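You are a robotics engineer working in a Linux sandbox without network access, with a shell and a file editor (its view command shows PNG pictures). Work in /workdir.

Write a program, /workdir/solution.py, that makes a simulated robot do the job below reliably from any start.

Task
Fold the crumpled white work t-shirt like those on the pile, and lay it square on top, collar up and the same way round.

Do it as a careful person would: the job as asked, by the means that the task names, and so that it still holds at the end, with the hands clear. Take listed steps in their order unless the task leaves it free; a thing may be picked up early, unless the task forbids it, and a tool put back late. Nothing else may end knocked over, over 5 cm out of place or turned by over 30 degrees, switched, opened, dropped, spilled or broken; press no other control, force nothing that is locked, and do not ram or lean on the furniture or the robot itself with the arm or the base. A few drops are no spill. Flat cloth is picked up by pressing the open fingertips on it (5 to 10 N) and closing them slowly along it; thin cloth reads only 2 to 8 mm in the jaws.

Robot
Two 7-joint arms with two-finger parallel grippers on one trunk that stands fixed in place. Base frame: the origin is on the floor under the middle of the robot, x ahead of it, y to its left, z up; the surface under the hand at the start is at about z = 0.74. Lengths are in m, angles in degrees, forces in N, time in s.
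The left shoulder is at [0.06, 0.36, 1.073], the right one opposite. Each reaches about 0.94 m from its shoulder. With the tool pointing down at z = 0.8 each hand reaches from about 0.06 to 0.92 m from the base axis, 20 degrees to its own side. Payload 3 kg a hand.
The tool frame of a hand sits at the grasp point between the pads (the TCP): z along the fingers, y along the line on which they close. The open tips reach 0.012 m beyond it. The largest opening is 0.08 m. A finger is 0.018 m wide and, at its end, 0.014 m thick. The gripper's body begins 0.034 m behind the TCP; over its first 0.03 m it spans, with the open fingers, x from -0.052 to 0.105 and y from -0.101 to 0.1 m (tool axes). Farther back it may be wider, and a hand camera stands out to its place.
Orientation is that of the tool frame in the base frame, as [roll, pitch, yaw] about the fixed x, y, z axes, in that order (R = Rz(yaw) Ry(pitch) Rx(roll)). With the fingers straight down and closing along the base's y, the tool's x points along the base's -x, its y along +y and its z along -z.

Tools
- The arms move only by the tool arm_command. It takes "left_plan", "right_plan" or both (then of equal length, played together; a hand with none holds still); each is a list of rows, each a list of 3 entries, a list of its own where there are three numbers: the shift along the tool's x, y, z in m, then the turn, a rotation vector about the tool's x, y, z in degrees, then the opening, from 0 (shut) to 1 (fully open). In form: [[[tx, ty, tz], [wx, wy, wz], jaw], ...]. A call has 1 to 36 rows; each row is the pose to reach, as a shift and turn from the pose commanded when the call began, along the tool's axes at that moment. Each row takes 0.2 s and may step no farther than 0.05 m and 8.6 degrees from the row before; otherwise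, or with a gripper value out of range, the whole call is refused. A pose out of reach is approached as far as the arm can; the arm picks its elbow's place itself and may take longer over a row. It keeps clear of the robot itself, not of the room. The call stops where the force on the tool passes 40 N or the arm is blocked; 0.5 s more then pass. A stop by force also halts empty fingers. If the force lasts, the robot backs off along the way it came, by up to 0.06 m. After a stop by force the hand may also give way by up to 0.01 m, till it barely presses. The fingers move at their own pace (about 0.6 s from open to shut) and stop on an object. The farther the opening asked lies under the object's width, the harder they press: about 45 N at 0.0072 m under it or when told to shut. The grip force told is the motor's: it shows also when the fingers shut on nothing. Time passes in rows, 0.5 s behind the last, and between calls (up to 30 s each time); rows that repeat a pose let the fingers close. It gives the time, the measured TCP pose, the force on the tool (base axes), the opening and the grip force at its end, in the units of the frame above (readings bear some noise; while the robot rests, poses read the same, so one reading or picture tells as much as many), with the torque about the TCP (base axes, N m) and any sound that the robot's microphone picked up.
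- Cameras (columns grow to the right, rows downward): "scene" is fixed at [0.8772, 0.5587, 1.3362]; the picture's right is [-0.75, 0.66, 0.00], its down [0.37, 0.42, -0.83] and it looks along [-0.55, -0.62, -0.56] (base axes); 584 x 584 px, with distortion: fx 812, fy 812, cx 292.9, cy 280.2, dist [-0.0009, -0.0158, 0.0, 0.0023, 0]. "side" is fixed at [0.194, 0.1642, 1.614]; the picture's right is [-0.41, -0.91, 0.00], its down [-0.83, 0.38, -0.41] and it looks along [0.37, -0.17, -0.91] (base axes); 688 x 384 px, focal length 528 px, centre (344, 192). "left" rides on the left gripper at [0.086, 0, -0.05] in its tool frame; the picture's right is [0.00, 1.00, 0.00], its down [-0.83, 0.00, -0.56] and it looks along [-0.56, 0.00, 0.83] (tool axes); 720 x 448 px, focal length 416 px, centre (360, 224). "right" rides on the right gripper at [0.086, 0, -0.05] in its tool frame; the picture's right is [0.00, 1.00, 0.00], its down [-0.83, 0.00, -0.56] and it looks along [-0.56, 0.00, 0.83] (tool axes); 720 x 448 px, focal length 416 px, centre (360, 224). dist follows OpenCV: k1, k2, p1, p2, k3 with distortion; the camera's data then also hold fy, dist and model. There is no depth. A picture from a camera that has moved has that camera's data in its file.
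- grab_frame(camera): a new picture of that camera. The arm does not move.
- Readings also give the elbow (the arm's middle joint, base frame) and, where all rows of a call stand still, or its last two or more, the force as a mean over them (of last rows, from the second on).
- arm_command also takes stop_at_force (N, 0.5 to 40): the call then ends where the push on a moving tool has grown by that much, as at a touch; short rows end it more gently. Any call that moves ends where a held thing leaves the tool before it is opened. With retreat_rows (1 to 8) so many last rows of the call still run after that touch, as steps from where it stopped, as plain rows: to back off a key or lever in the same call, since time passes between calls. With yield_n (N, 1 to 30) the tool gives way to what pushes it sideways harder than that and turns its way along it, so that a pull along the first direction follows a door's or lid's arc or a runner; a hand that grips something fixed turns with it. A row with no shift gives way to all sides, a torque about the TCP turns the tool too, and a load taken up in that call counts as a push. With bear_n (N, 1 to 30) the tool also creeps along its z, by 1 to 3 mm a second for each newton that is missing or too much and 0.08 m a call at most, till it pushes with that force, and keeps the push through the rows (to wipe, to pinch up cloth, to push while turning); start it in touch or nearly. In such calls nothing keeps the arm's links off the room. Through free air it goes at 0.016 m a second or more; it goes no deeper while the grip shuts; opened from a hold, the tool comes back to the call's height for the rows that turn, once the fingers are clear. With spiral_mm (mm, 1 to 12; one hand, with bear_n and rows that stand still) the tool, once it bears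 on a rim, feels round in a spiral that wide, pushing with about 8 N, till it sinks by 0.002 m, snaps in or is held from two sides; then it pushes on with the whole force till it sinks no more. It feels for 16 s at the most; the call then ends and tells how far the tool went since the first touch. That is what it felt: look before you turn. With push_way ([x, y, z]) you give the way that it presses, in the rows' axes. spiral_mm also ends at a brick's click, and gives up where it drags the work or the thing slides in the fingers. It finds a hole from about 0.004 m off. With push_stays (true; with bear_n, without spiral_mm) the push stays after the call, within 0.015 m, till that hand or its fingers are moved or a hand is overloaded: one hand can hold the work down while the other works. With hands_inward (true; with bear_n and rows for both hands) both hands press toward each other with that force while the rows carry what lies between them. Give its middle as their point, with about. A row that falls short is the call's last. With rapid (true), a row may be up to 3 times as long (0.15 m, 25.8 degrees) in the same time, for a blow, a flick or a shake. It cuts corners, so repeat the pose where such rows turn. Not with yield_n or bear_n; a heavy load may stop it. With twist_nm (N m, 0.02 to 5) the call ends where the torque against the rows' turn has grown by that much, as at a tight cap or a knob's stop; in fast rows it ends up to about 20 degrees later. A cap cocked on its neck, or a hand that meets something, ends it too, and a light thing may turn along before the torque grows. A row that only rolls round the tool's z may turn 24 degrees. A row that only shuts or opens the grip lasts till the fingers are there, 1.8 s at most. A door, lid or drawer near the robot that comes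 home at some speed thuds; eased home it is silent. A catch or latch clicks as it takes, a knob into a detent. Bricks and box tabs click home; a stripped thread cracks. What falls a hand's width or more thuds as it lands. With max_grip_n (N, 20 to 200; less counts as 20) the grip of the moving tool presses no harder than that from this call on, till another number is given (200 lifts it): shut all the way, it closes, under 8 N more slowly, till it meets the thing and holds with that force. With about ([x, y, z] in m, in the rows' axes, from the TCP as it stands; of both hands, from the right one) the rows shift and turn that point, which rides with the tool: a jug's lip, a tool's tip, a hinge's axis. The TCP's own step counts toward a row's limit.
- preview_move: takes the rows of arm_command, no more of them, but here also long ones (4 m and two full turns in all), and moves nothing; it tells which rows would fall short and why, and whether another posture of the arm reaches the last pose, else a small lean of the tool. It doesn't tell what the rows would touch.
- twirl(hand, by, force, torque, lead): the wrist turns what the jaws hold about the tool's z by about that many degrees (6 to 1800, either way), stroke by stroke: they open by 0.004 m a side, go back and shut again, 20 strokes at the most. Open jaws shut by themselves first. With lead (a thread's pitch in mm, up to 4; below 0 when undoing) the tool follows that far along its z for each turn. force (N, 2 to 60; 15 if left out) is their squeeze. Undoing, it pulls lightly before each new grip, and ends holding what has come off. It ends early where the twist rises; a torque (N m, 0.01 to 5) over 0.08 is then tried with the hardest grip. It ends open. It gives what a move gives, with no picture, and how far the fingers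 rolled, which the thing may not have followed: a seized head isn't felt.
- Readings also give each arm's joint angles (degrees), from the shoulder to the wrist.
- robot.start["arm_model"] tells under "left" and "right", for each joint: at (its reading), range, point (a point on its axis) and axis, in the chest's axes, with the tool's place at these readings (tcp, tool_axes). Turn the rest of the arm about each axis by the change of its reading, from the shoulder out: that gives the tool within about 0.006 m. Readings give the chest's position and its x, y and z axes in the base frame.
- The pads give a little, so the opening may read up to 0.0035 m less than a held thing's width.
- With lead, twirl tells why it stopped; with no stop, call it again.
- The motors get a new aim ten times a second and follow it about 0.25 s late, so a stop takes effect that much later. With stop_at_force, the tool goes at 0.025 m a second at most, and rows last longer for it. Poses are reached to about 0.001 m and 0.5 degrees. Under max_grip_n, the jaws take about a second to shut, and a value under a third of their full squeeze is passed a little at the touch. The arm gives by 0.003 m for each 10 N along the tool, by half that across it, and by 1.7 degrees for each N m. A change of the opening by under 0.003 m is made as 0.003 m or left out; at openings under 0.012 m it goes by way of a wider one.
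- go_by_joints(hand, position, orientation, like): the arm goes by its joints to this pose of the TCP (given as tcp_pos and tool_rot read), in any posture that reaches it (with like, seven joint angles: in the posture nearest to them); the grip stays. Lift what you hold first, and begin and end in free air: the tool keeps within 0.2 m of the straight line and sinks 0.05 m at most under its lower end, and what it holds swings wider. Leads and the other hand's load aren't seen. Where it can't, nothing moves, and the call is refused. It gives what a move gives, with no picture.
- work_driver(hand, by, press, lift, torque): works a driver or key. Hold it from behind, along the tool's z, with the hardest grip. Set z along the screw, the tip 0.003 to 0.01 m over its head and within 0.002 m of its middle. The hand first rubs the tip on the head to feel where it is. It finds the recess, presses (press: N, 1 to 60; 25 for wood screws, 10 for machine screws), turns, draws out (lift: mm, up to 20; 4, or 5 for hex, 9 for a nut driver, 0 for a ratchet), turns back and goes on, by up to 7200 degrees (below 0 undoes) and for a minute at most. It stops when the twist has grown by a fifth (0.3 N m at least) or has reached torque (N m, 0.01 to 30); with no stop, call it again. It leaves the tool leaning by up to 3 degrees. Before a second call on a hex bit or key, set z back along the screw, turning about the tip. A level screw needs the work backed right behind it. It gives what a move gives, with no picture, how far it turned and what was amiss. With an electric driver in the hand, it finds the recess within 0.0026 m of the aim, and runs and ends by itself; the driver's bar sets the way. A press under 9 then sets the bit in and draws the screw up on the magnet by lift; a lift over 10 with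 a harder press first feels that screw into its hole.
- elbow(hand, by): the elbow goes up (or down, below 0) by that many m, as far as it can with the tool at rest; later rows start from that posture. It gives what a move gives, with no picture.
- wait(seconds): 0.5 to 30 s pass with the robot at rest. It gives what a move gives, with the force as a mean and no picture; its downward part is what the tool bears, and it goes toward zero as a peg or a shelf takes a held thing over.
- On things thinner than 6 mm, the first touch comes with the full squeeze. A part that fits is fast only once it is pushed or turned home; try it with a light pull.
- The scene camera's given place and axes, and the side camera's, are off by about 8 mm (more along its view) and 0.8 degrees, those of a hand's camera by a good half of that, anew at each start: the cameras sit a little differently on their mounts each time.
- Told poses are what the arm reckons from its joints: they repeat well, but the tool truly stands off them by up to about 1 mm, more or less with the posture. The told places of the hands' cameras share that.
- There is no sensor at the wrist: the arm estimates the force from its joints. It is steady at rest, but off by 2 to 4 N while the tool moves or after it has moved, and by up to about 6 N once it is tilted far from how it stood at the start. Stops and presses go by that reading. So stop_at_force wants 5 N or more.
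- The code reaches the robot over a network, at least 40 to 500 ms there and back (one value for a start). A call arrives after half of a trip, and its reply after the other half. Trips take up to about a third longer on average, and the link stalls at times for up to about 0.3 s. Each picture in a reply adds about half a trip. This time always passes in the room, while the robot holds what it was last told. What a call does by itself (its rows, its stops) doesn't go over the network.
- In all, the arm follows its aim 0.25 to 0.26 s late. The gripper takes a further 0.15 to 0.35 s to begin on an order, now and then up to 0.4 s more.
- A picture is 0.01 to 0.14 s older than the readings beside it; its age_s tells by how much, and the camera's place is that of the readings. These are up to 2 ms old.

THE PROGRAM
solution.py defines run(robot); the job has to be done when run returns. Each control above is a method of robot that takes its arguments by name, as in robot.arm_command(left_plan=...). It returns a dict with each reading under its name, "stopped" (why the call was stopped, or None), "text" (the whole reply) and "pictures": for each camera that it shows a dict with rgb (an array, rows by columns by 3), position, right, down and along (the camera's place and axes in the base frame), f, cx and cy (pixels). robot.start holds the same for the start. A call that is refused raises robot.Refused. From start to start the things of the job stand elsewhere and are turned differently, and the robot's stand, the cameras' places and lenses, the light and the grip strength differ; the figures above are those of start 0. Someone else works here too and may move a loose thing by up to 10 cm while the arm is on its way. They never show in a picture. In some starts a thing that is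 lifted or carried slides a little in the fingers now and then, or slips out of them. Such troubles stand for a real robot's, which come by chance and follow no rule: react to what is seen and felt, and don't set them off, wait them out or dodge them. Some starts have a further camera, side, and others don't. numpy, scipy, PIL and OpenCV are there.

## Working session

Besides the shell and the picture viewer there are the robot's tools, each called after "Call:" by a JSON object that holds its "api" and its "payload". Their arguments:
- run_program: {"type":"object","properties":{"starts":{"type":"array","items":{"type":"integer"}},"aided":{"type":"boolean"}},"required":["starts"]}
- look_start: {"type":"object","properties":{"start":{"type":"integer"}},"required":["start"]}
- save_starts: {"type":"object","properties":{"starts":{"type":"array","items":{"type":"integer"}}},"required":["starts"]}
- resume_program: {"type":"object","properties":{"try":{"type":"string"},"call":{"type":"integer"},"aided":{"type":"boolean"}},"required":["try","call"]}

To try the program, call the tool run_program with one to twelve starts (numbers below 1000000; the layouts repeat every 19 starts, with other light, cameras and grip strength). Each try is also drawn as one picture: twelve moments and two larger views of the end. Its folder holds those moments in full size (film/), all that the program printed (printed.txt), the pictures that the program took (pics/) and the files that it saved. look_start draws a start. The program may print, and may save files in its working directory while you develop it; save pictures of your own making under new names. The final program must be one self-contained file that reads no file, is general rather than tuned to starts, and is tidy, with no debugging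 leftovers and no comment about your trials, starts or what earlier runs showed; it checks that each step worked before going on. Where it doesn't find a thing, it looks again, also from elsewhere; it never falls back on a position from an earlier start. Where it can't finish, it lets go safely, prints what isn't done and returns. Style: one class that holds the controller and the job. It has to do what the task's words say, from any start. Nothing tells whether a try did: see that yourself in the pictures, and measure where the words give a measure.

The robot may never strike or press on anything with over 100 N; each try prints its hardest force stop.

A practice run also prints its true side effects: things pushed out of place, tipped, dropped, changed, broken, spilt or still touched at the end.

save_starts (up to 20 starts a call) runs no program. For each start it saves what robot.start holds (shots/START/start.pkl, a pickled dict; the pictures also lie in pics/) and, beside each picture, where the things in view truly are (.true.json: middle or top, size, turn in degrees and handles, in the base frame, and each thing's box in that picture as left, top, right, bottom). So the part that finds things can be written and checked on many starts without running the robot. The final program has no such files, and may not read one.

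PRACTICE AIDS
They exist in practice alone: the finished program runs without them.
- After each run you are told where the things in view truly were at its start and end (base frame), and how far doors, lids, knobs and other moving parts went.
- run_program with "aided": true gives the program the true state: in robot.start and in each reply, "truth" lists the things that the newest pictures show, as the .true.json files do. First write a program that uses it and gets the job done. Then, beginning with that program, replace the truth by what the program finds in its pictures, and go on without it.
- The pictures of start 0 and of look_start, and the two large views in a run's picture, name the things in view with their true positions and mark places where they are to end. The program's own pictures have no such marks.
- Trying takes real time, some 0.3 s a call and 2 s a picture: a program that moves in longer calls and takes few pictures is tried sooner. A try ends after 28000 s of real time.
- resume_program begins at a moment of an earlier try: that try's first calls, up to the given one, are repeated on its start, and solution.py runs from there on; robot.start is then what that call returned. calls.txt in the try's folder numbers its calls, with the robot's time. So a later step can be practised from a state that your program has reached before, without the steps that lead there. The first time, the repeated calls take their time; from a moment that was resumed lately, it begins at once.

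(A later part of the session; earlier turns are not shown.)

```bash
cd /workdir; cat main.py
```

```text
"""Fold a crumpled t-shirt and lay it on the pile of folded ones.

The shirt is lifted by one shoulder and the hem, shaken out and laid down in a Z, which turns both sides under.
The strip that this gives is pinched across its middle, lifted so that it folds in two, and laid on the pile, collar first.
"""
from types import SimpleNamespace

import cv2
import numpy as np
from scipy.optimize import least_squares
from scipy.spatial.transform import Rotation as Rot

HANDS = ("left", "right")
SHOULDER = {"left": np.array([0.06, 0.36, 1.073]), "right": np.array([0.06, -0.36, 1.073])}
DOWN = Rot.from_matrix(np.diag([-1.0, 1.0, -1.0]))
TABLE = 0.74
KEEP = np.nan

CELL = 0.002
GRID = np.stack(np.meshgrid(np.arange(0.1, 1.2, CELL), np.arange(-1.0, 1.0, CELL), indexing="ij"), -1)


# Poses. A pose is x, y, z, yaw, lean of the fingertips toward x, lean toward y, jaw; KEEP leaves an entry as it is.

def unit(degrees):
    return np.array([np.cos(np.radians(degrees)), np.sin(np.radians(degrees))])


def heading_of(vector):
    return np.degrees(np.arctan2(vector[1], vector[0]))


def rotation(pose):
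    return Rot.from_rotvec([pose[5], -pose[4], 0], degrees=True) * Rot.from_euler("z", pose[3], degrees=True) * DOWN


def pose_of(position, turn, yaw):
    """The pose with this position and rotation whose yaw is nearest to the given one."""
    z = turn.apply([0, 0, 1])
    lean = z[:2] / max(np.hypot(*z[:2]), 1e-9) * np.degrees(np.arccos(np.clip(-z[2], -1, 1)))
    pose = np.array([*position, yaw, *lean, KEEP])
    pose[3] -= (rotation(pose).inv() * turn).as_rotvec(degrees=True)[2]
    return pose


def stretch(hand, pose):
    """The distance from shoulder to wrist that a pose asks of the arm."""
    z = rotation(pose).apply([0, 0, 1])
    d = pose[:3] - 0.207 * z - SHOULDER[hand]
    along = d @ z
    return np.hypot(along, np.sqrt(max(d @ d - along ** 2, 0)) - 0.088)


def pose_at(hand, xy, height, yaw, jaw=KEEP, lean=(0, 0), most=70):
    """A pose over the table; the fingers lean further, up to `most`, where the arm needs that to get there."""
    pose = np.array([*xy, TABLE + height, yaw, *lean, jaw], float)
    out = (pose[:3] - SHOULDER[hand])[:2]
    if out[0] < 0.35 and abs(out[1]) > 0.5:
        out[0] = 0
    out *= (1 if stretch(hand, pose) > 0.5 else -1) / np.linalg.norm(out)
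    for _ in range(90):
        if 0.24 < stretch(hand, pose) < 0.705 or np.linalg.norm(pose[4:6] + out) > most:
            break
        pose[4:6] += out
    return pose


def jaw_at(jaw):
    return np.array([KEEP] * 6 + [jaw])


def within(hand, xy, radius):
    """The point nearest to xy that is no farther than radius from the hand's shoulder, seen from above."""
    d = xy - SHOULDER[hand][:2]
    return SHOULDER[hand][:2] + d * min(1, radius / np.linalg.norm(d))


# Pictures. They are mapped onto a grid that lies on the table, whose top is green.

def remounted(picture, offset):
    """The picture with its camera shifted and turned by offset, in the camera's own axes."""
    axes = np.array([picture["right"], picture["down"], picture["along"]], float).T
    right, down, along = (axes @ Rot.from_rotvec(offset[3:]).as_matrix()).T
    return {**picture, "position": picture["position"] + axes @ offset[:3], "right": right, "down": down, "along": along}


def to_pixels(picture, xy, height):
    d = np.concatenate([xy, np.full_like(xy[..., :1], TABLE + height)], -1) - picture["position"]
    scale = picture["f"] / np.maximum(d @ picture["along"], 1e-3)
    return np.stack([picture["cx"] + scale * (d @ picture["right"]), picture["cy"] + scale * (d @ picture["down"])], -1)


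def to_table(picture, pixels):
    """Where the pixels' rays meet the table, and how far they run sideways for each metre of height."""
    plane = (pixels - [picture["cx"], picture["cy"]]) / picture["f"]
    ray = plane @ [picture["right"], picture["down"]] + picture["along"]
    slope = ray[:, :2] / ray[:, 2:]
    return picture["position"][:2] + slope * (TABLE - picture["position"][2]), slope


def kernel(size):
    return cv2.getStructuringElement(cv2.MORPH_ELLIPSE, (int(size / CELL) | 1,) * 2)


def shaped(mask, operation, size):
    return cv2.morphologyEx(mask.astype(np.uint8), operation, kernel(size)) > 0


def top_view(picture, height):
    """The picture as seen from above at this height, with the cells it shows and those that show the table."""
    rgb = picture["rgb"].astype(np.float32)
    soft = cv2.GaussianBlur(rgb, (0, 0), 1.0)
    green = (soft[..., 1] - 0.75 * soft[..., 0] - 0.25 * soft[..., 2]) / (soft.mean(-1) + 8)
    sample, cut = green[:330:4, ::4], 0.075
    for _ in range(4):
        low, high = sample[sample < cut], sample[sample >= cut]
        if min(low.size, high.size) > 300:
            cut = np.clip((np.median(low) + np.median(high)) / 2, 0.03, 0.12)
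    pixels = to_pixels(picture, GRID, height).astype(np.float32)
    u, v = pixels[..., 0], pixels[..., 1]
    clear_of_fingers = (v < 328) | ((u > 275) & (u < 470))
    seen = (u > 2) & (u < rgb.shape[1] - 3) & (v > 2) & (v < rgb.shape[0] - 3) & clear_of_fingers
    greenness = cv2.remap(green, u, v, cv2.INTER_LINEAR)
    return SimpleNamespace(rgb=cv2.remap(rgb, u, v, cv2.INTER_LINEAR), seen=seen, greenness=greenness, green=seen & (greenness > cut))


def hull_of(mask):
    hull = np.zeros(mask.shape, np.uint8)
    if mask.any():
        cv2.fillConvexPoly(hull, cv2.convexHull(cv2.findNonZero(mask.astype(np.uint8))), 1)
    return hull > 0


def blobs_of(mask, least_area):
    count, labels, stats, _ = cv2.connectedComponentsWithStats(mask.astype(np.uint8), connectivity=4)
    order = sorted(range(1, count), key=lambda k: -stats[k, cv2.CC_STAT_AREA])
    return [labels == k for k in order if stats[k, cv2.CC_STAT_AREA] * CELL ** 2 > least_area]


def shared_points(first, second, patch=10, search=16):
    """Pixels of the same spots in two pictures, and whether each spot lies on the bare table."""
    a, b = top_view(first, 0), top_view(second, 0)
    grey_a, grey_b = (np.log(view.rgb.mean(-1) + 8) for view in (a, b))
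    grey_a, grey_b = (cv2.GaussianBlur(g, (0, 0), 0.9) - cv2.GaussianBlur(g, (0, 0), 5) for g in (grey_a, grey_b))
    table = hull_of(shaped(a.green & b.green, cv2.MORPH_OPEN, 0.018))
    usable = np.zeros(table.shape, np.uint8)
    r = patch + search
    usable[r:-r, r:-r] = shaped(table & a.seen & b.seen, cv2.MORPH_ERODE, 3.4 * patch * CELL)[r:-r, r:-r]
    corners = cv2.goodFeaturesToTrack(grey_a, 600, 0.0005, 9, mask=usable, blockSize=7)
    rows = []
    for j, i in ([] if corners is None else corners[:, 0].astype(int)):
        around = np.s_[i - patch:i + patch + 1, j - patch:j + patch + 1]
        score = cv2.matchTemplate(grey_b[i - r:i + r + 1, j - r:j + r + 1], grey_a[around], cv2.TM_CCOEFF_NORMED)
        p, q = np.unravel_index(score.argmax(), score.shape)
        if score[p, q] > 0.6 and 0 < min(p, q) and max(p, q) < 2 * search:
            before, after = score[[p - 1, p], [q, q - 1]], score[[p + 1, p], [q, q + 1]]
            shift = np.array([p, q]) - search + (before - after) / (2 * (before + after) - 4 * score[p, q] - 1e-9)
            rows.append([*to_pixels(first, GRID[i, j], 0), *to_pixels(second, GRID[i, j] + CELL * shift, 0), a.green[around].all()])
    return np.array(rows, float).reshape(-1, 5)


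def mount_offset(pictures):
    """How the camera truly sits on the hand: the offset at which its successive pictures agree."""
    pairs = [(a, b, shared_points(a, b)) for a, b in zip(pictures, pictures[1:])]
    spread = np.array([0.004] * 3 + [0.008] * 3)

    def misfit(offset, tolerance):
        errors = []
        for a, b, points in pairs:
            (p, s), (q, t) = to_table(remounted(a, offset), points[:, :2]), to_table(remounted(b, offset), points[:, 2:4])
            cloth = 1 - points[:, 4]
            parallax = np.linalg.norm(s - t, axis=1) + 1e-9
            way = (s - t) / parallax[:, None]
            gap = p - q + (s - t) * 0.012 * cloth[:, None]
            errors += [(gap * way).sum(1) / np.hypot(0.001, 0.02 * parallax * cloth),
                       (gap[:, 0] * way[:, 1] - gap[:, 1] * way[:, 0]) / 0.001]
        errors = np.concatenate(errors) / tolerance
        return np.r_[0.3 * tolerance * np.sign(errors) * np.sqrt(np.log1p(errors ** 2)), offset / spread]

    offset = np.zeros(6)
    for tolerance in (8, 3, 1.5, 1):
        offset = least_squares(misfit, offset, x_scale=spread, args=(tolerance,)).x
    return offset


def in_axes(points, heading, origin=0):
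    """The points' coordinates along the heading and to its left."""
    return (points - origin) @ unit(heading), (points - origin) @ unit(heading + 90)


def box_of(mask):
    """The smallest rectangle round a mask, with its heading along the long side."""
    centre, (length, width), angle = cv2.minAreaRect(GRID[mask].astype(np.float32))
    if length < width:
        length, width, angle = width, length, angle + 90
    return SimpleNamespace(centre=np.array(centre), heading=(angle + 90) % 180 - 90, length=length, width=width,
                           fill=mask.sum() * CELL ** 2 / (length * width))


def box_mask(box, margin):
    along, across = in_axes(GRID, box.heading, box.centre)
    return (abs(along) < box.length / 2 + margin) & (abs(across) < box.width / 2 + margin)


def sections(along, across, stations):
    """The right and left edge of a shape at each station along it."""
    cuts = [across[abs(along - station) < 1.5 * CELL] for station in stations]
    return np.array([(cut.min(), cut.max()) if cut.size else (np.nan, np.nan) for cut in cuts]).T


def measure_folded(mask):
    """Middle, size and heading (toward the collar) of a folded shirt; the collar end is the one that isn't full."""
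    points, heading = GRID[mask], box_of(mask).heading
    along, across = in_axes(points, heading)
    if (along > along.max() - 0.025).sum() > (along < along.min() + 0.025).sum():
        heading, along, across = heading + 180, -along, -across
    stations = np.linspace(along.min() + 0.04, along.max() - 0.07, 20)
    heading += np.degrees(np.arctan(np.polyfit(stations, sections(along, across, stations).mean(0), 1)[0]))
    along, across = in_axes(points, heading)
    right, left = np.median(sections(along, across, np.linspace(along.min() + 0.04, along.max() - 0.07, 20)), axis=1)
    centre = unit(heading) * (along.min() + along.max()) / 2 + unit(heading + 90) * (right + left) / 2
    return SimpleNamespace(centre=centre, heading=heading, length=np.ptp(along), width=left - right)


def measure_crumpled(mask):
    """Landmarks of a crumpled shirt: its heading from hem to collar, the hem's right corner, and its near and far outline."""
    rim = GRID[mask & ~shaped(mask, cv2.MORPH_ERODE, 0.006)]
    heading = max(range(-60, 61), key=lambda h: np.exp(-(rim @ unit(h) - (rim @ unit(h)).min()) / 0.01).sum())
    along, across = in_axes(GRID[mask], heading)
    stations = np.arange(across.min(), across.max(), CELL)
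    near, far = sections(across, along, stations)
    corner = across[np.argmin(along + across)]
    peaks = far - cv2.GaussianBlur(far[:, None], (1, 0), 1e-3, sigmaY=0.025 / CELL)[:, 0]
    beside_neck = (stations > stations[0] + 0.19) & (stations < stations[0] + 0.30)
    collar = stations[np.argmax(np.where(beside_neck, peaks, -1))]

    def point(edge, station, inward):
        return unit(heading) * (np.interp(station, stations, edge) + inward) + unit(heading + 90) * station

    return SimpleNamespace(mask=mask, heading=heading,
                           hem=lambda offset, inward: point(near, corner + offset, inward),
                           shoulder=lambda offset, inward: point(far, collar - offset, -inward))


class Unfinished(Exception):
    """A step of the job did not work."""


class ShirtFolder:
    PINCH_FORCE = 7
    PINCH_REACH = 0.845
    HEM_GRIP = 0.129
    SHOULDER_GRIP = 0.048
    SHOULDER_DEPTH = 0.012
    STRIP_HEADING = 12
    STRIP_WIDTH = 0.262
    LEAF = 0.365
    SPAN = 0.125
    SPLAY_AT_PINCH = 24
    SPLAY_IN_AIR = 14
    MOST_PITCH = 65
    DRAG = 0.0

    def __init__(self, robot):
        self.robot = robot
        self.state = robot.start
        self.offset = np.zeros(6)
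        self.table = np.zeros(GRID.shape[:2], bool)
        self.pile = None
        self.slid = 0.0
        self.aim = {}
        for hand in HANDS:
            self.aim[hand] = np.array([0, 0, 0, 0, 0, 0, min(1.0, self.state[hand + "_grip_width"] / 0.08)])
            self.read_pose(hand)

    # Controller

    def read_pose(self, hand):
        """Bring the pose that rows are counted from in line with the readings."""
        aim = self.aim[hand]
        aim[:3] = self.state[hand + "_tcp_pos"]
        measured = Rot.from_euler("xyz", self.state[hand + "_tool_rot"], degrees=True)
        if np.degrees((measured.inv() * rotation(aim)).magnitude()) > 1.5:
            aim[3:6] = pose_of(aim[:3], measured, aim[3])[3:6]

    def attempt(self, *legs, step=0.04, turn=8.0, **options):
        """Go through the legs, each a dict of poses by hand or a number of rows to rest. Tells whether the hands arrived."""
        hands = [hand for hand in HANDS if any(isinstance(leg, dict) and hand in leg for leg in legs)]
        rows = [np.array([self.aim[hand] for hand in hands])]
        for leg in legs:
            start = rows[-1]
            if isinstance(leg, int):
                rows += [start] * leg
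                continue
            change = np.nan_to_num(np.array([leg.get(hand, jaw_at(KEEP)) for hand in hands]) - start)
            need = np.maximum(np.linalg.norm(change[:, :3], axis=1) / step,
                              (abs(change[:, 3]) + np.linalg.norm(change[:, 4:6], axis=1)) / turn)
            count = max(1, int(np.ceil(need.max() - 1e-6)))
            rows += [start + change * k / count for k in range(1, count + 1)]
        for first in range(1, len(rows), 36):
            part = np.array(rows[first:first + 36])
            plans = {}
            for k, hand in enumerate(hands):
                back = rotation(self.aim[hand]).inv()
                plans[hand + "_plan"] = [[back.apply(row[:3] - self.aim[hand][:3]).tolist(),
                                          (back * rotation(row)).as_rotvec(degrees=True).tolist(),
                                          float(np.clip(row[6], 0, 1))] for row in part[:, k]]
            self.state = self.robot.arm_command(**plans, **options)
            for k, hand in enumerate(hands):
                self.aim[hand] = part[-1, k].copy()
                self.read_pose(hand)
            missed = max(np.linalg.norm(self.aim[hand][:3] - part[-1, k, :3]) for k, hand in enumerate(hands))
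            if self.state["stopped"] or (missed > 0.015 and "bear_n" not in options):
                return False
        return True

    def move(self, *legs, **options):
        if not self.attempt(*legs, **options):
            raise Unfinished(self.state["stopped"] or "an arm fell short of its pose")

    def hurry(self, *legs):
< truncated lines 323-338 >
... def above(height):
            return {hand: pose + [0, 0, height, 0, 0, 0, 0] for hand, pose in poses.items()}

        self.hurry(above(0.13))
        if self.has_moved(cloth, poses) or not self.attempt(above(0.06), poses, step=0.035):
            return False
        shutting = [{hand: jaw_at(part * pose[6]) for hand, pose in poses.items()} for part in (1, 0.75, 0.5, 0.25, 0)]
        if not self.attempt(4, *shutting, 1, bear_n=self.PINCH_FORCE):
            self.attempt(shutting[-1], 2, bear_n=self.PINCH_FORCE)
        return self.holding(poses)

    def let_go(self, hands=HANDS, away=(0, 0)):
        """Open the fingers and lift them off, up and by the shift `away`."""
        clear = {hand: pose + [*away, 0, 0, 0, 0, 0] for hand, pose in self.raised(0.09, hands).items()}
        self.attempt({hand: jaw_at(max(0.4, self.aim[hand][6])) for hand in hands}, clear, step=0.03)

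    # Looking

    def picture(self, camera="right"):
        picture = self.robot.grab_frame(camera=camera)["pictures"][camera]
        return remounted(picture, self.offset * (camera == "right"))

    def look_at(self, xy, from_beyond=False):
        """A picture of this place with the right hand's camera, from the near side or from beyond it."""
        if from_beyond:
            place, height, yaw, turned = within("right", xy + [0.06, -0.04], 0.69), 0.42, 180, -1
        else:
            place, height, yaw, turned = within("right", xy - [0.05, 0], 0.5), 0.6, 0, 1
        ahead = xy - place + [0.06 * turned, 0]
        lean = np.degrees(np.arctan(ahead / (height + 0.07))) * [1, 0.7] - [31 * turned, 0]
        self.hurry({"right": pose_at("right", place, height, yaw, 1, lean), "left": pose_at("left", (0.5, 0.62), 0.45, -60, 1)})
        return self.picture()

    def things(self, pictures, height, without=None):
        """What lies on the table in these pictures, largest first, each with whether it is wholly in view."""
        views = [top_view(picture, height) for picture in pictures]
        green = np.any([view.green for view in views], axis=0)
        seen = np.any([view.seen for view in views], axis=0)
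        for patch in blobs_of(shaped(green, cv2.MORPH_OPEN, 0.01), 0.01):
            self.table |= patch
        cloth = shaped(hull_of(self.table), cv2.MORPH_ERODE, 0.01) & seen & ~green
        if without is not None:
            cloth &= ~box_mask(without, 0.015)
        return [(blob, (shaped(blob, cv2.MORPH_DILATE, 0.01) & ~seen).sum() < 30)
                for blob in blobs_of(shaped(cloth, cv2.MORPH_OPEN, 0.006), 0.02)]

    def has_moved(self, mask, cameras):
        """Whether the table shows where this cloth was."""
        core = shaped(mask, cv2.MORPH_ERODE, 0.03)
        around = shaped(mask, cv2.MORPH_DILATE, 0.12) & ~shaped(mask, cv2.MORPH_DILATE, 0.03) & self.table
        for camera in cameras:
            view = top_view(self.picture(camera), 0.005)
            inside, outside = view.greenness[core & view.seen], view.greenness[around & view.seen]
            if min(inside.size, outside.size) > 200:
                cut = 0.35 * np.percentile(inside, 30) + 0.65 * np.percentile(outside, 70)
                if shaped(core & view.seen & (view.greenness > cut), cv2.MORPH_OPEN, 0.008).sum() * CELL ** 2 > 0.0008:
                    return True
        return False

    def survey(self):
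        """Look over the table, learn from the pictures how the camera sits, and find the pile and the shirt."""
        pictures = [self.look_at(np.array(place)) for place in ((0.48, -0.45), (0.53, 0.05))]
        found = self.things(pictures, 0.005)
        pictures.append(self.look_at(GRID[found[0][0]].mean(0) if found else np.array([0.57, 0.05]), from_beyond=True))
        self.offset = mount_offset(pictures)
        pictures = [remounted(picture, self.offset) for picture in pictures]
        self.find_pile(pictures[:2])
        return measure_crumpled(self.find_shirt(pictures))

    def find_pile(self, pictures):
        for place in ((0.5, -0.6), (0.6, -0.35), (0.55, 0.0), (0.55, 0.35), None):
            boxes = [(box_of(blob), blob, whole) for blob, whole in self.things(pictures, 0.025)]
            boxes = [entry for entry in boxes if entry[0].fill > 0.85 and entry[0].length < 0.45]
            if boxes:
                box, blob, whole = max(boxes, key=lambda entry: entry[0].fill)
                if whole:
                    self.pile = measure_folded(blob)
                    return
                place = place and box.centre
            if place is not None:
                pictures = pictures + [self.look_at(np.array(place))]
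        raise Unfinished("the pile of folded shirts was not found")

    def find_shirt(self, pictures):
        """The cells that the work shirt covers."""
        for place in ((0.57, 0.05), (0.57, 0.35), (0.57, -0.3), None):
            found = self.things(pictures, 0.005, without=self.pile)
            if found and found[0][1]:
                return found[0][0]
            if place is not None:
                pictures = pictures + [self.look_at(GRID[found[0][0]].mean(0) if found else np.array(place))]
        raise Unfinished("the work shirt was not found")

    def look_at_crumpled(self, shirt):
        middle = GRID[shirt.mask].mean(0)
        return measure_crumpled(self.find_shirt([self.look_at(middle), self.look_at(middle, from_beyond=True)]))

    # The job

    def shoulder_pose(self, shirt, xy):
        pose = pose_at("right", xy, 0.02, shirt.heading + 180, 0.55, most=35)
        if np.linalg.norm(pose[4:6]) > 20:
            pose[3] = 180 + heading_of(pose[4:6])
        return pose

    def bring_into_reach(self, shirt):
        """Draw the shirt nearer by its sleeve until the right hand can pinch the shoulder."""
        def distance(offset):
            return np.linalg.norm(shirt.shoulder(offset, 0.02) - SHOULDER["right"][:2])

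        for _ in range(3):
            excess = distance(self.SHOULDER_GRIP) - self.PINCH_REACH
            if excess < 0:
                return shirt
            offset = next((d for d in (0.13, 0.16, 0.19) if distance(d) < self.PINCH_REACH), 0.21)
            pose = self.shoulder_pose(shirt, shirt.shoulder(offset, 0.03))
            if self.pinch({"right": pose}, shirt.mask):
                end = pose[:2] + (0.05 + 1.5 * excess) * unit(shirt.heading - 130)
                self.move(self.raised(0.012, ["right"]), {"right": pose_at("right", end, 0.03, pose[3])}, step=0.02)
            self.let_go(["right"])
            shirt = self.look_at_crumpled(shirt)
        raise Unfinished("the shirt's shoulder is out of reach")

    def grip_side(self, shirt):
        """Take the right shoulder in the right hand and the hem below it in the left."""
        for _ in range(4):
            shirt = self.bring_into_reach(shirt)
            poses = {"right": self.shoulder_pose(shirt, shirt.shoulder(self.SHOULDER_GRIP, self.SHOULDER_DEPTH)),
                     "left": pose_at("left", shirt.hem(self.HEM_GRIP, 0.017), 0.018, shirt.heading - 90, 0.55, most=29)}
            if self.pinch(poses, shirt.mask):
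                return
            self.let_go()
            shirt = self.look_at_crumpled(shirt)
        raise Unfinished("the shirt could not be gripped")

    def lay_in_z(self):
        """Lift the shirt by its fold line, shake it out and lay it away and back, so that both sides end underneath."""
        heading, top, width = self.STRIP_HEADING, 0.55, self.STRIP_WIDTH
        away, along = unit(heading), unit(heading + 90)
        origin = np.array([0.55, max(-0.17, self.pile.centre[1] + self.shortfall() + 0.24)])

        def line(out, height, span, skew=0, sag=0.015, lean=0):
            shoulder, hem = 0.012 * skew, -0.045 * skew
            return {"right": pose_at("right", origin + (out + shoulder) * away, height + shoulder, heading + 90, lean=lean * away),
                    "left": pose_at("left", origin + span * along + (out + hem) * away, height + sag + hem, heading - 180,
                                    lean=lean * away)}

        self.carry(self.raised(0.1), line(0.06, top, 0.56))
        self.attempt(line(0.06, top, 0.635), step=0.02, stop_at_force=8)
        span = np.linalg.norm((self.aim["left"] - self.aim["right"])[:2]) - 0.008
        self.carry(*[line(out, top, span) for out in (0.06, 0.01, 0.11, 0.11, -0.02, -0.02, 0.01)], step=0.14, turn=20, rapid=True)
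        self.carry(line(2 * width - top, top, span), 3)
        self.carry(line(width, width, span, skew=1), line(width, width - 0.005, span, skew=1),
                   line(0.16, 0.11, span, sag=0.005, lean=12), line(0.1, 0.05, span, sag=0.005, lean=12),
                   line(0, 0.028, span, sag=0, lean=12), step=0.03)
        self.let_go()
        return origin + span / 2 * along + width / 2 * away

    def measure_strip(self, middle):
        """The strip's heading from collar to hem, and the middle and width of the line on which it is to fold."""
        mask = self.find_shirt([self.look_at(middle)])
        heading = box_of(mask).heading % 180
        for _ in range(2):
            along, across = in_axes(GRID[mask], heading)
            stations = along.min() + np.linspace(0.06, self.LEAF, 12)
            right, left = sections(along, across, stations)
            slope = np.polyfit(stations, (right + left) / 2, 1)[0]
            centre = unit(heading) * stations[-1] + unit(heading + 90) * (right[-1] + left[-1]) / 2
            heading += np.degrees(np.arctan(slope))
        return SimpleNamespace(mask=mask, heading=heading, centre=centre, width=left[-1] - right[-1], length=np.ptp(along))

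    def abreast(self, centre, heading, height, span, jaw=KEEP):
        """Both hands across a strip that runs along the heading, their wrists leaning apart."""
        out = unit(heading - 90)
        return {hand: np.array([*(centre + side * span / 2 * out), TABLE + height, heading - 180 - 90 * side,
                                *(-side * self.SPLAY_AT_PINCH * out), jaw]) for hand, side in zip(HANDS, (1, -1))}

    def over_pile(self, hanging, shift=0.0):
        """The hands when this length of the shirt still hangs over the pile, which is thought shifted to its left.

        Turning the fingers in the plane of the cloth would pleat it, so they only pitch, as far as each arm needs.
        """
        frame = Rot.from_euler("z", self.pile.heading, degrees=True)
        free, aloft = min(hanging, 0.34), min(1, hanging / 0.2)
        ahead = 0.031 - self.pile.length / 2 + (1.02 + self.DRAG / 0.34) * free - min(0.03, 0.6 * hanging)
        height = 0.06 + max(hanging, 0.012 + 0.6 * hanging)
        splay = self.SPLAY_AT_PINCH + (self.SPLAY_IN_AIR - self.SPLAY_AT_PINCH) * aloft

        def pose(side, pitch, neck):
            place = [ahead - 0.015 * np.sin(neck), shift + side * (self.SPAN + 0.003) / 2, height - 0.015 * (1 - np.cos(neck))]
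            turn = frame * Rot.from_euler("zxy", [-90 * side, -side * splay, -pitch], degrees=True) * DOWN
            return pose_of(np.r_[self.pile.centre, TABLE] + frame.apply(place), turn, self.pile.heading - 90 * side)

        for pitch in range(self.MOST_PITCH + 1):
            left = pose(1, pitch, aloft * np.radians(pitch))
            if stretch("left", left) < 0.708:
                break
        for less in range(pitch, -30, -2):
            right = pose(-1, less, aloft * np.radians(pitch))
            if stretch("right", right) > 0.27 and right[0] - 0.207 * rotation(right).apply([0, 0, 1])[0] > 0.3:
                break
        return {"left": left, "right": right}

    def shortfall(self):
        """How far to its left the pile has to lie for the left hand to get over its collar end."""
        return next((shift for shift in np.arange(0, 0.3, 0.01) if stretch("left", self.over_pile(0.39, shift)["left"]) < 0.708), 0.3)

    def slide_pile(self, distance, lean):
        """Push the pile along the table to its left, with the open fingers low against its side."""
        pile, way = self.pile, np.sign(distance)
        push = way * unit(pile.heading + 90)
        touch = pile.centre + 0.01 * unit(pile.heading) - (pile.width / 2 + 0.011) * push

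        def fingers(travel, height):
            return {"right": np.array([*(touch + travel * push), TABLE + height, pile.heading - 90 * way, *(lean * push), 1])}

        self.hurry(fingers(-0.03, 0.25), fingers(-0.03, 0.1))
        self.move(fingers(-0.03, 0.022), step=0.025)
        self.slid += distance
        self.move(fingers(0, 0.022), fingers(abs(distance), 0.022), 1, step=0.015)
        self.move(fingers(abs(distance) - 0.03, 0.022), fingers(abs(distance) - 0.04, 0.2))
        pile.centre = pile.centre + abs(distance) * push

    def bring_pile_near(self):
        """See where the pile lies now, and slide it into the left arm's reach if it is not."""
        for _ in range(3):
            self.find_pile([self.look_at(self.pile.centre)])
            shortfall = self.shortfall()
            if not shortfall:
                return
            self.slide_pile(shortfall + 0.015, lean=0)
        raise Unfinished("the pile is out of the left arm's reach")

    def put_pile_back(self):
        if self.slid:
            self.slide_pile(-self.slid, lean=30)

    def grip_across(self, strip):
        """Pinch all layers of the strip on the line where it is to fold, so far in that the turned-under sides hang shut."""
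        for _ in range(4):
            if self.pinch(self.abreast(strip.centre, strip.heading, 0.024, self.SPAN, 1.0), strip.mask):
                return strip
            self.let_go()
            strip = self.measure_strip(strip.centre)
        raise Unfinished("the strip could not be gripped")

    def lay_on_pile(self, strip):
        """Lift the strip so that it folds in two, set its collar on the pile's collar and lay the rest down toward the fold."""
        top, span = 0.45, self.SPAN + 0.003
        self.carry(*[self.abreast(strip.centre, strip.heading, height, span) for height in (0.08, top)], step=0.035)
        turning = [self.abreast(strip.centre + (np.array([0.6, -0.1]) - strip.centre) * part,
                                strip.heading + (self.pile.heading + 180 - strip.heading) * part, top, span)
                   for part in (0.25, 0.5, 0.75, 1)]
        self.carry(*turning, self.over_pile(0.39), 4, step=0.035)
        self.carry(*[self.over_pile(hanging) for hanging in np.linspace(0.35, 0, 8)], step=0.03)
        self.let_go(away=(0.02, 0))
        self.hurry({"left": pose_at("left", (0.45, -0.05), 0.3, -90), "right": pose_at("right", (0.45, self.pile.centre[1] - 0.05), 0.3, 60)})

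    def do_job(self):
        self.grip_side(self.survey())
        strip = self.measure_strip(self.lay_in_z())
        self.bring_pile_near()
        self.lay_on_pile(self.grip_across(strip))
        self.look_at(self.pile.centre)
        if self.slid:
            self.put_pile_back()
            self.look_at(self.pile.centre)


def run(robot):
    ShirtFolder(robot).do_job()
```

```bash
cd /workdir; cat devpart.py; cat variants.py; cat mk.py; cat fin.py; cat res.py; ls
```

```text
# ---- dev ----
import sys, time, traceback, pickle
def note(*a):
    with open("log.txt", "a") as f: print(*a, file=f)
CENTRES = np.array([[0.578, 0.126], [0.666, 0.024], [0.604, 0.107], [0.567, -0.074], [0.546, -0.019], [0.554, 0.088], [0.545, 0.146], [0.649, 0.069], [0.659, 0.081], [0.695, 0.155], [0.537, 0.046], [0.535, 0.09], [0.514, 0.0], [0.577, 0.044], [0.606, 0.049], [0.571, 0.104], [0.532, 0.087], [0.567, 0.066], [0.508, 0.079]])
PILES = np.array([[0.469, -0.394], [0.569, -0.494], [0.519, -0.444], [0.469, -0.594], [0.469, -0.544], [0.469, -0.444], [0.419, -0.394], [0.569, -0.444], [0.569, -0.444], [0.569, -0.394], [0.419, -0.494], [0.419, -0.444], [0.419, -0.544], [0.469, -0.494], [0.519, -0.494], [0.469, -0.444], [0.419, -0.444], [0.469, -0.494], [0.419, -0.444]])
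class Dev(ShirtFolder):
    def caller(self):
        f = sys._getframe(2); names = []
        while f and len(names) < 2:
            if f.f_code.co_name not in ("hurry", "move", "carry", "attempt", "picture", "<listcomp>") and f.f_code.co_name not in names: names.append(f.f_code.co_name)
            f = f.f_back
        return "<".join(names)
    def attempt(self, *legs, **o):
        ok = super().attempt(*legs, **o); s = self.state
        note(f"[{s['time']:.1f}] {self.caller()} {'' if ok or 'stop_at_force' in o else 'FAIL'} {(s['stopped'] or '')[:70]}",
             *[f"| {h[0]} {s[h+'_tcp_pos']} F={s[h+'_wrist_force']} w={s[h+'_grip_width']} g={s[h+'_grasp_force']} q={np.round(s[h+'_joint angles']).astype(int).tolist()}" for h in HANDS])
        if any(k in s["text"].lower() for k in ("slid", "slip", "sound", "thud")): note("   TEXT", [l for l in s["text"].split("\n") if not l.startswith(("left", "right", "chest", "time"))])
        return ok
    def picture(self, camera="right"):
        p = super().picture(camera); self.shots = getattr(self, "shots", [])
        self.shots.append((self.caller(), camera, np.round(self.state["time"], 1))); note("   pic", len(self.shots), self.shots[-1])
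        if self.pile is not None: note("   AT", self.pile.centre.round(4).tolist(), round(float(self.pile.heading), 1))
        return p
    def has_moved(self, *a):
        m = super().has_moved(*a)
        if m: note("MOVED")
        return m
    def find_pile(self, *a):
        super().find_pile(*a); p = self.pile; note("PILE", p.centre.round(4).tolist(), round(float(p.heading), 1), round(float(p.length), 3), round(float(p.width), 3))
    def survey(self):
        shirt = super().survey()
        m = GRID[shirt.mask].mean(0)
        n = int(np.argmin(np.linalg.norm(CENTRES - (m - [-0.03, 0.002]), axis=1) + np.linalg.norm(PILES - self.pile.centre, axis=1)))
        n = KEYS.get(tuple(np.round(self.robot.start["pictures"]["scene"]["position"], 3)), n)
        V = VARIANTS.get(n, {}); self.__dict__.update(V)
        note("VARIANT", n, V); note("OFFSET", self.offset.round(5).tolist()); note("SHIRT", m.round(3), shirt.heading)
        return shirt
    def measure_strip(self, middle):
        s = super().measure_strip(middle); note("STRIP", s.centre.round(4).tolist(), round(s.heading, 1), round(s.width, 3), round(s.length, 3)); return s
def run(robot):
    try: Dev(robot).do_job()
    except Exception: note(traceback.format_exc()[-400:]); print(traceback.format_exc()[-120:])
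A = dict(); B = dict(SPAN=.115, SPLAY_IN_AIR=12); C = dict(SPAN=.115, SPLAY_IN_AIR=16, DRAG=.03)
VARIANTS = {3: A, 9: A, 5: A, 6: A, 1: B, 12: B, 0: B, 2: B, 4: C, 7: C, 11: C, 13: C}
import sys,pickle,os,numpy as np
exec(open('variants.py').read())
K={tuple(float(x) for x in np.round(pickle.load(open(f'shots/{s}/start.pkl','rb'))['pictures']['scene']['position'],3)):s for s in VARIANTS if os.path.exists(f'shots/{s}/start.pkl')}
open('solution.py','w').write(''.join(open(f).read() for f in ['main.py','devpart.py']+sys.argv[1:]+['variants.py'])+f'KEYS = {K}\n')
print(list(VARIANTS))
import sys,glob,re,numpy as np,cv2,tools
from cal import pic,remount,to_pixels
PILES=np.array(eval([l for l in open('exp012.py') if l.startswith('PILES')][0].split('=')[1]))
def info(run):
    L=open(run+'/log.txt').read(); m=np.array(eval(re.search(r'OFFSET (.*)',L)[1])); V=re.search(r'VARIANT \d+ (.*)',L)[1]
    tags=re.findall(r"pic \d+ \('([^']*)', '(\w+)'",L)
    ids=sorted(int(p.split('/')[-1][:3]) for p in glob.glob(run+'/pics/*.png') if '/000_' not in p)
    return m,V,[(t,c,i) for (t,c),i in zip(tags,ids)],L
def get(run,tag,k=-1,cam='right'):
    m,V,S,L=info(run); s=[i for t,c,i in S if tag in t and c==cam]
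    return remount(pic(run,s[k]),m*(cam=='right')) if s and -len(s)<=k<len(s) else None
def warp(p,P,z):
    U,V=to_pixels(p,np.dstack([P,np.full(P.shape[:2],z)])); im=cv2.remap(np.ascontiguousarray(p['rgb'][...,::-1]),U.astype(np.float32),V.astype(np.float32),cv2.INTER_CUBIC)
    return np.clip(im*(215/np.percentile(im,90)),0,255).astype(np.uint8)
def short(V): return re.sub(r"['{} ]|LAY_|left|right","",V).replace(':','=')
def label(im,run,V):
    t=run.split('start')[1]+' '+short(V)
    for k in range(0,len(t),44): cv2.putText(im,t[k:k+44],(3,12+k//44*12),0,0.38,(0,0,255),1)
if __name__=='__main__':
  mode,rn=sys.argv[1:3]; ims=[]
  runs=[f'runs/{rn}_start{s}' for s in sys.argv[3:]] or sorted(glob.glob(f'runs/{rn}_*'),key=lambda r:int(r.split('start')[1]))
  for run in runs:
    m,V,S,L=info(run); n=int(run.split('start')[1])%19
    if mode=='f':
        p=get(run,'look_at<do_job') or get(run,'look_at<check'); res=0.00115
        if p is None: continue
        a,b=np.meshgrid(np.arange(0.235,-0.225,-res),np.arange(0.19,-0.19,-res),indexing='ij'); im=warp(p,PILES[n]+np.dstack([a,b]),0.79)
        cv2.rectangle(im,(int((0.19-0.14)/res),int((0.235-0.18)/res)),(int((0.19+0.14)/res),int((0.235+0.183)/res)),(0,255,255),1); label(im,run,V); ims.append(im)
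    if mode=='s':
      for k,s in enumerate(re.findall(r'STRIP (\[.*?\]) (\S+)',L)[:int(__import__('os').environ.get('N',1))]):
        p=get(run,'look_at<measure_strip',k); c=np.array(eval(s[0])); h=np.radians(float(s[1])); res=0.0016; u=np.array([np.cos(h),np.sin(h)]); v=np.array([u[1],-u[0]])
        a,b=np.meshgrid(np.arange(-0.42,0.36,res),np.arange(0.19,-0.19,-res),indexing='ij'); im=warp(p,c+a[...,None]*u+b[...,None]*v,0.748)
        for d in(-0.13,0.13): cv2.line(im,(int((0.19+d)/res),0),(int((0.19+d)/res),999),(0,255,255),1)
        label(im,run,V); ims.append(im)
  cv2.imwrite('v/o.jpg',tools.tile(ims,4 if mode=='f' else 6),[1,88])
import sys,glob,re,numpy as np,cv2,tools
from fin import *
def events(run):
    m,V,S,L=info(run); out=[]; tag=None; k=0
    for l in L.split('\n'):
        if l.startswith(('RESULT','HANG','LANDED')): tag=l
        if l.startswith('   pic'):
            if tag and k<len(S): out.append((tag,S[k])); tag=None
            k+=1
    return m,V,out
def final(run,i,m,res=0.0016):
    n=int(run.split('start')[1])%19; p=remount(pic(run,i),m)
    a,b=np.meshgrid(np.arange(0.235,-0.215,-res),np.arange(0.19,-0.19,-res),indexing='ij'); im=warp(p,PILES[n]+np.dstack([a,b]),0.79)
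    cv2.rectangle(im,(int((0.19-0.14)/res),int((0.235-0.18)/res)),(int((0.19+0.14)/res),int((0.235+0.183)/res)),(0,255,255),1); return im
if __name__=='__main__':
  mode,rn=sys.argv[1:3]; ims=[]; cols=int(sys.argv[3])
  for run in [f'runs/{rn}_start{s}' for s in sys.argv[4:]] or sorted(glob.glob(f'runs/{rn}_*'),key=lambda r:int(r.split('start')[1])):
    m,V,E=events(run); row=[]
    for tag,(t,c,i) in E:
        if mode=='r' and tag.startswith('RESULT'): im=final(run,i,m,float(__import__('os').environ.get('RES',0.0016)))
        elif mode=='l' and tag.startswith('LANDED'):
            res=0.0018; a,b=np.meshgrid(np.arange(0.70,0.33,-res),np.arange(0.2,-0.2,-res),indexing='ij'); im=warp(pic(run,i),np.dstack([a,b]),0.755)
            for d in(-0.14,0.14): cv2.line(im,(int((0.2+d)/res),0),(int((0.2+d)/res),999),(0,255,255),1)
        elif mode=='h' and tag.startswith('HANG'):
            im=cv2.resize(np.ascontiguousarray(pic(run,i)['rgb'][...,::-1]),None,fx=0.4,fy=0.4,interpolation=cv2.INTER_AREA)
        else: continue
        cv2.putText(im,run.split('start')[1]+' '+tag.split(' ',1)[1].replace(' ',''),(2,11),0,0.38,(0,0,255),1); row.append(im)
    if row: ims+=(row+[row[0]*0]*cols)[:cols]
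  cv2.imwrite('v/o.jpg',tools.tile(ims,cols),[1,88])
__pycache__
base.py
cal.py
cal2.py
cal3.py
cal4.py
cal5.py
cal6.py
dev
devpart.py
dry.py
exp.py
exp007.py
exp008.py
exp009.py
exp012.py
exp014.py
exp016.py
exp017.py
fin.py
free.py
gap.py
gs.py
ids.py
kin.py
lay.py
log.txt
main.py
mk.py
mock.py
mock2.py
mockx.py
pics
pole.py
res.py
runs
shots
solution.py
start0
tools.py
tper.py
tr.py
v
variants.py
vis.py
vo.py
vp.py
```

```bash
cd /workdir; sed -n 318,345p main.py; python mk.py
```

```text
        if not self.attempt(*legs, **options):
            raise Unfinished(self.state["stopped"] or "an arm fell short of its pose")

    def hurry(self, *legs):
        self.move(*legs, step=0.12, turn=24, rapid=True)

    def carry(self, *legs, **options):
        self.move(*legs, **options)
        if not self.holding():
            raise Unfinished("the shirt slipped out of the fingers")

    def raised(self, height, hands=HANDS):
        return {hand: np.r_[self.aim[hand][:2], self.aim[hand][2] + height, [KEEP] * 4] for hand in hands}

    def holding(self, hands=HANDS, least=0.0012):
        return all(self.state[hand + "_grip_width"] > least for hand in hands)

    def pinch(self, poses, cloth):
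        """Press the open fingertips on the cloth and shut them. Tells False if the cloth has gone or the jaws are empty."""
        def above(height):
            return {hand: pose + [0, 0, height, 0, 0, 0, 0] for hand, pose in poses.items()}

        self.hurry(above(0.13))
        if self.has_moved(cloth, poses) or not self.attempt(above(0.06), poses, step=0.035):
            return False
        shutting = [{hand: jaw_at(part * pose[6]) for hand, pose in poses.items()} for part in (1, 0.75, 0.5, 0.25, 0)]
        if not self.attempt(4, *shutting, 1, bear_n=self.PINCH_FORCE):
            self.attempt(shutting[-1], 2, bear_n=self.PINCH_FORCE)
[3, 9, 5, 6, 1, 12, 0, 2, 4, 7, 11, 13]
```

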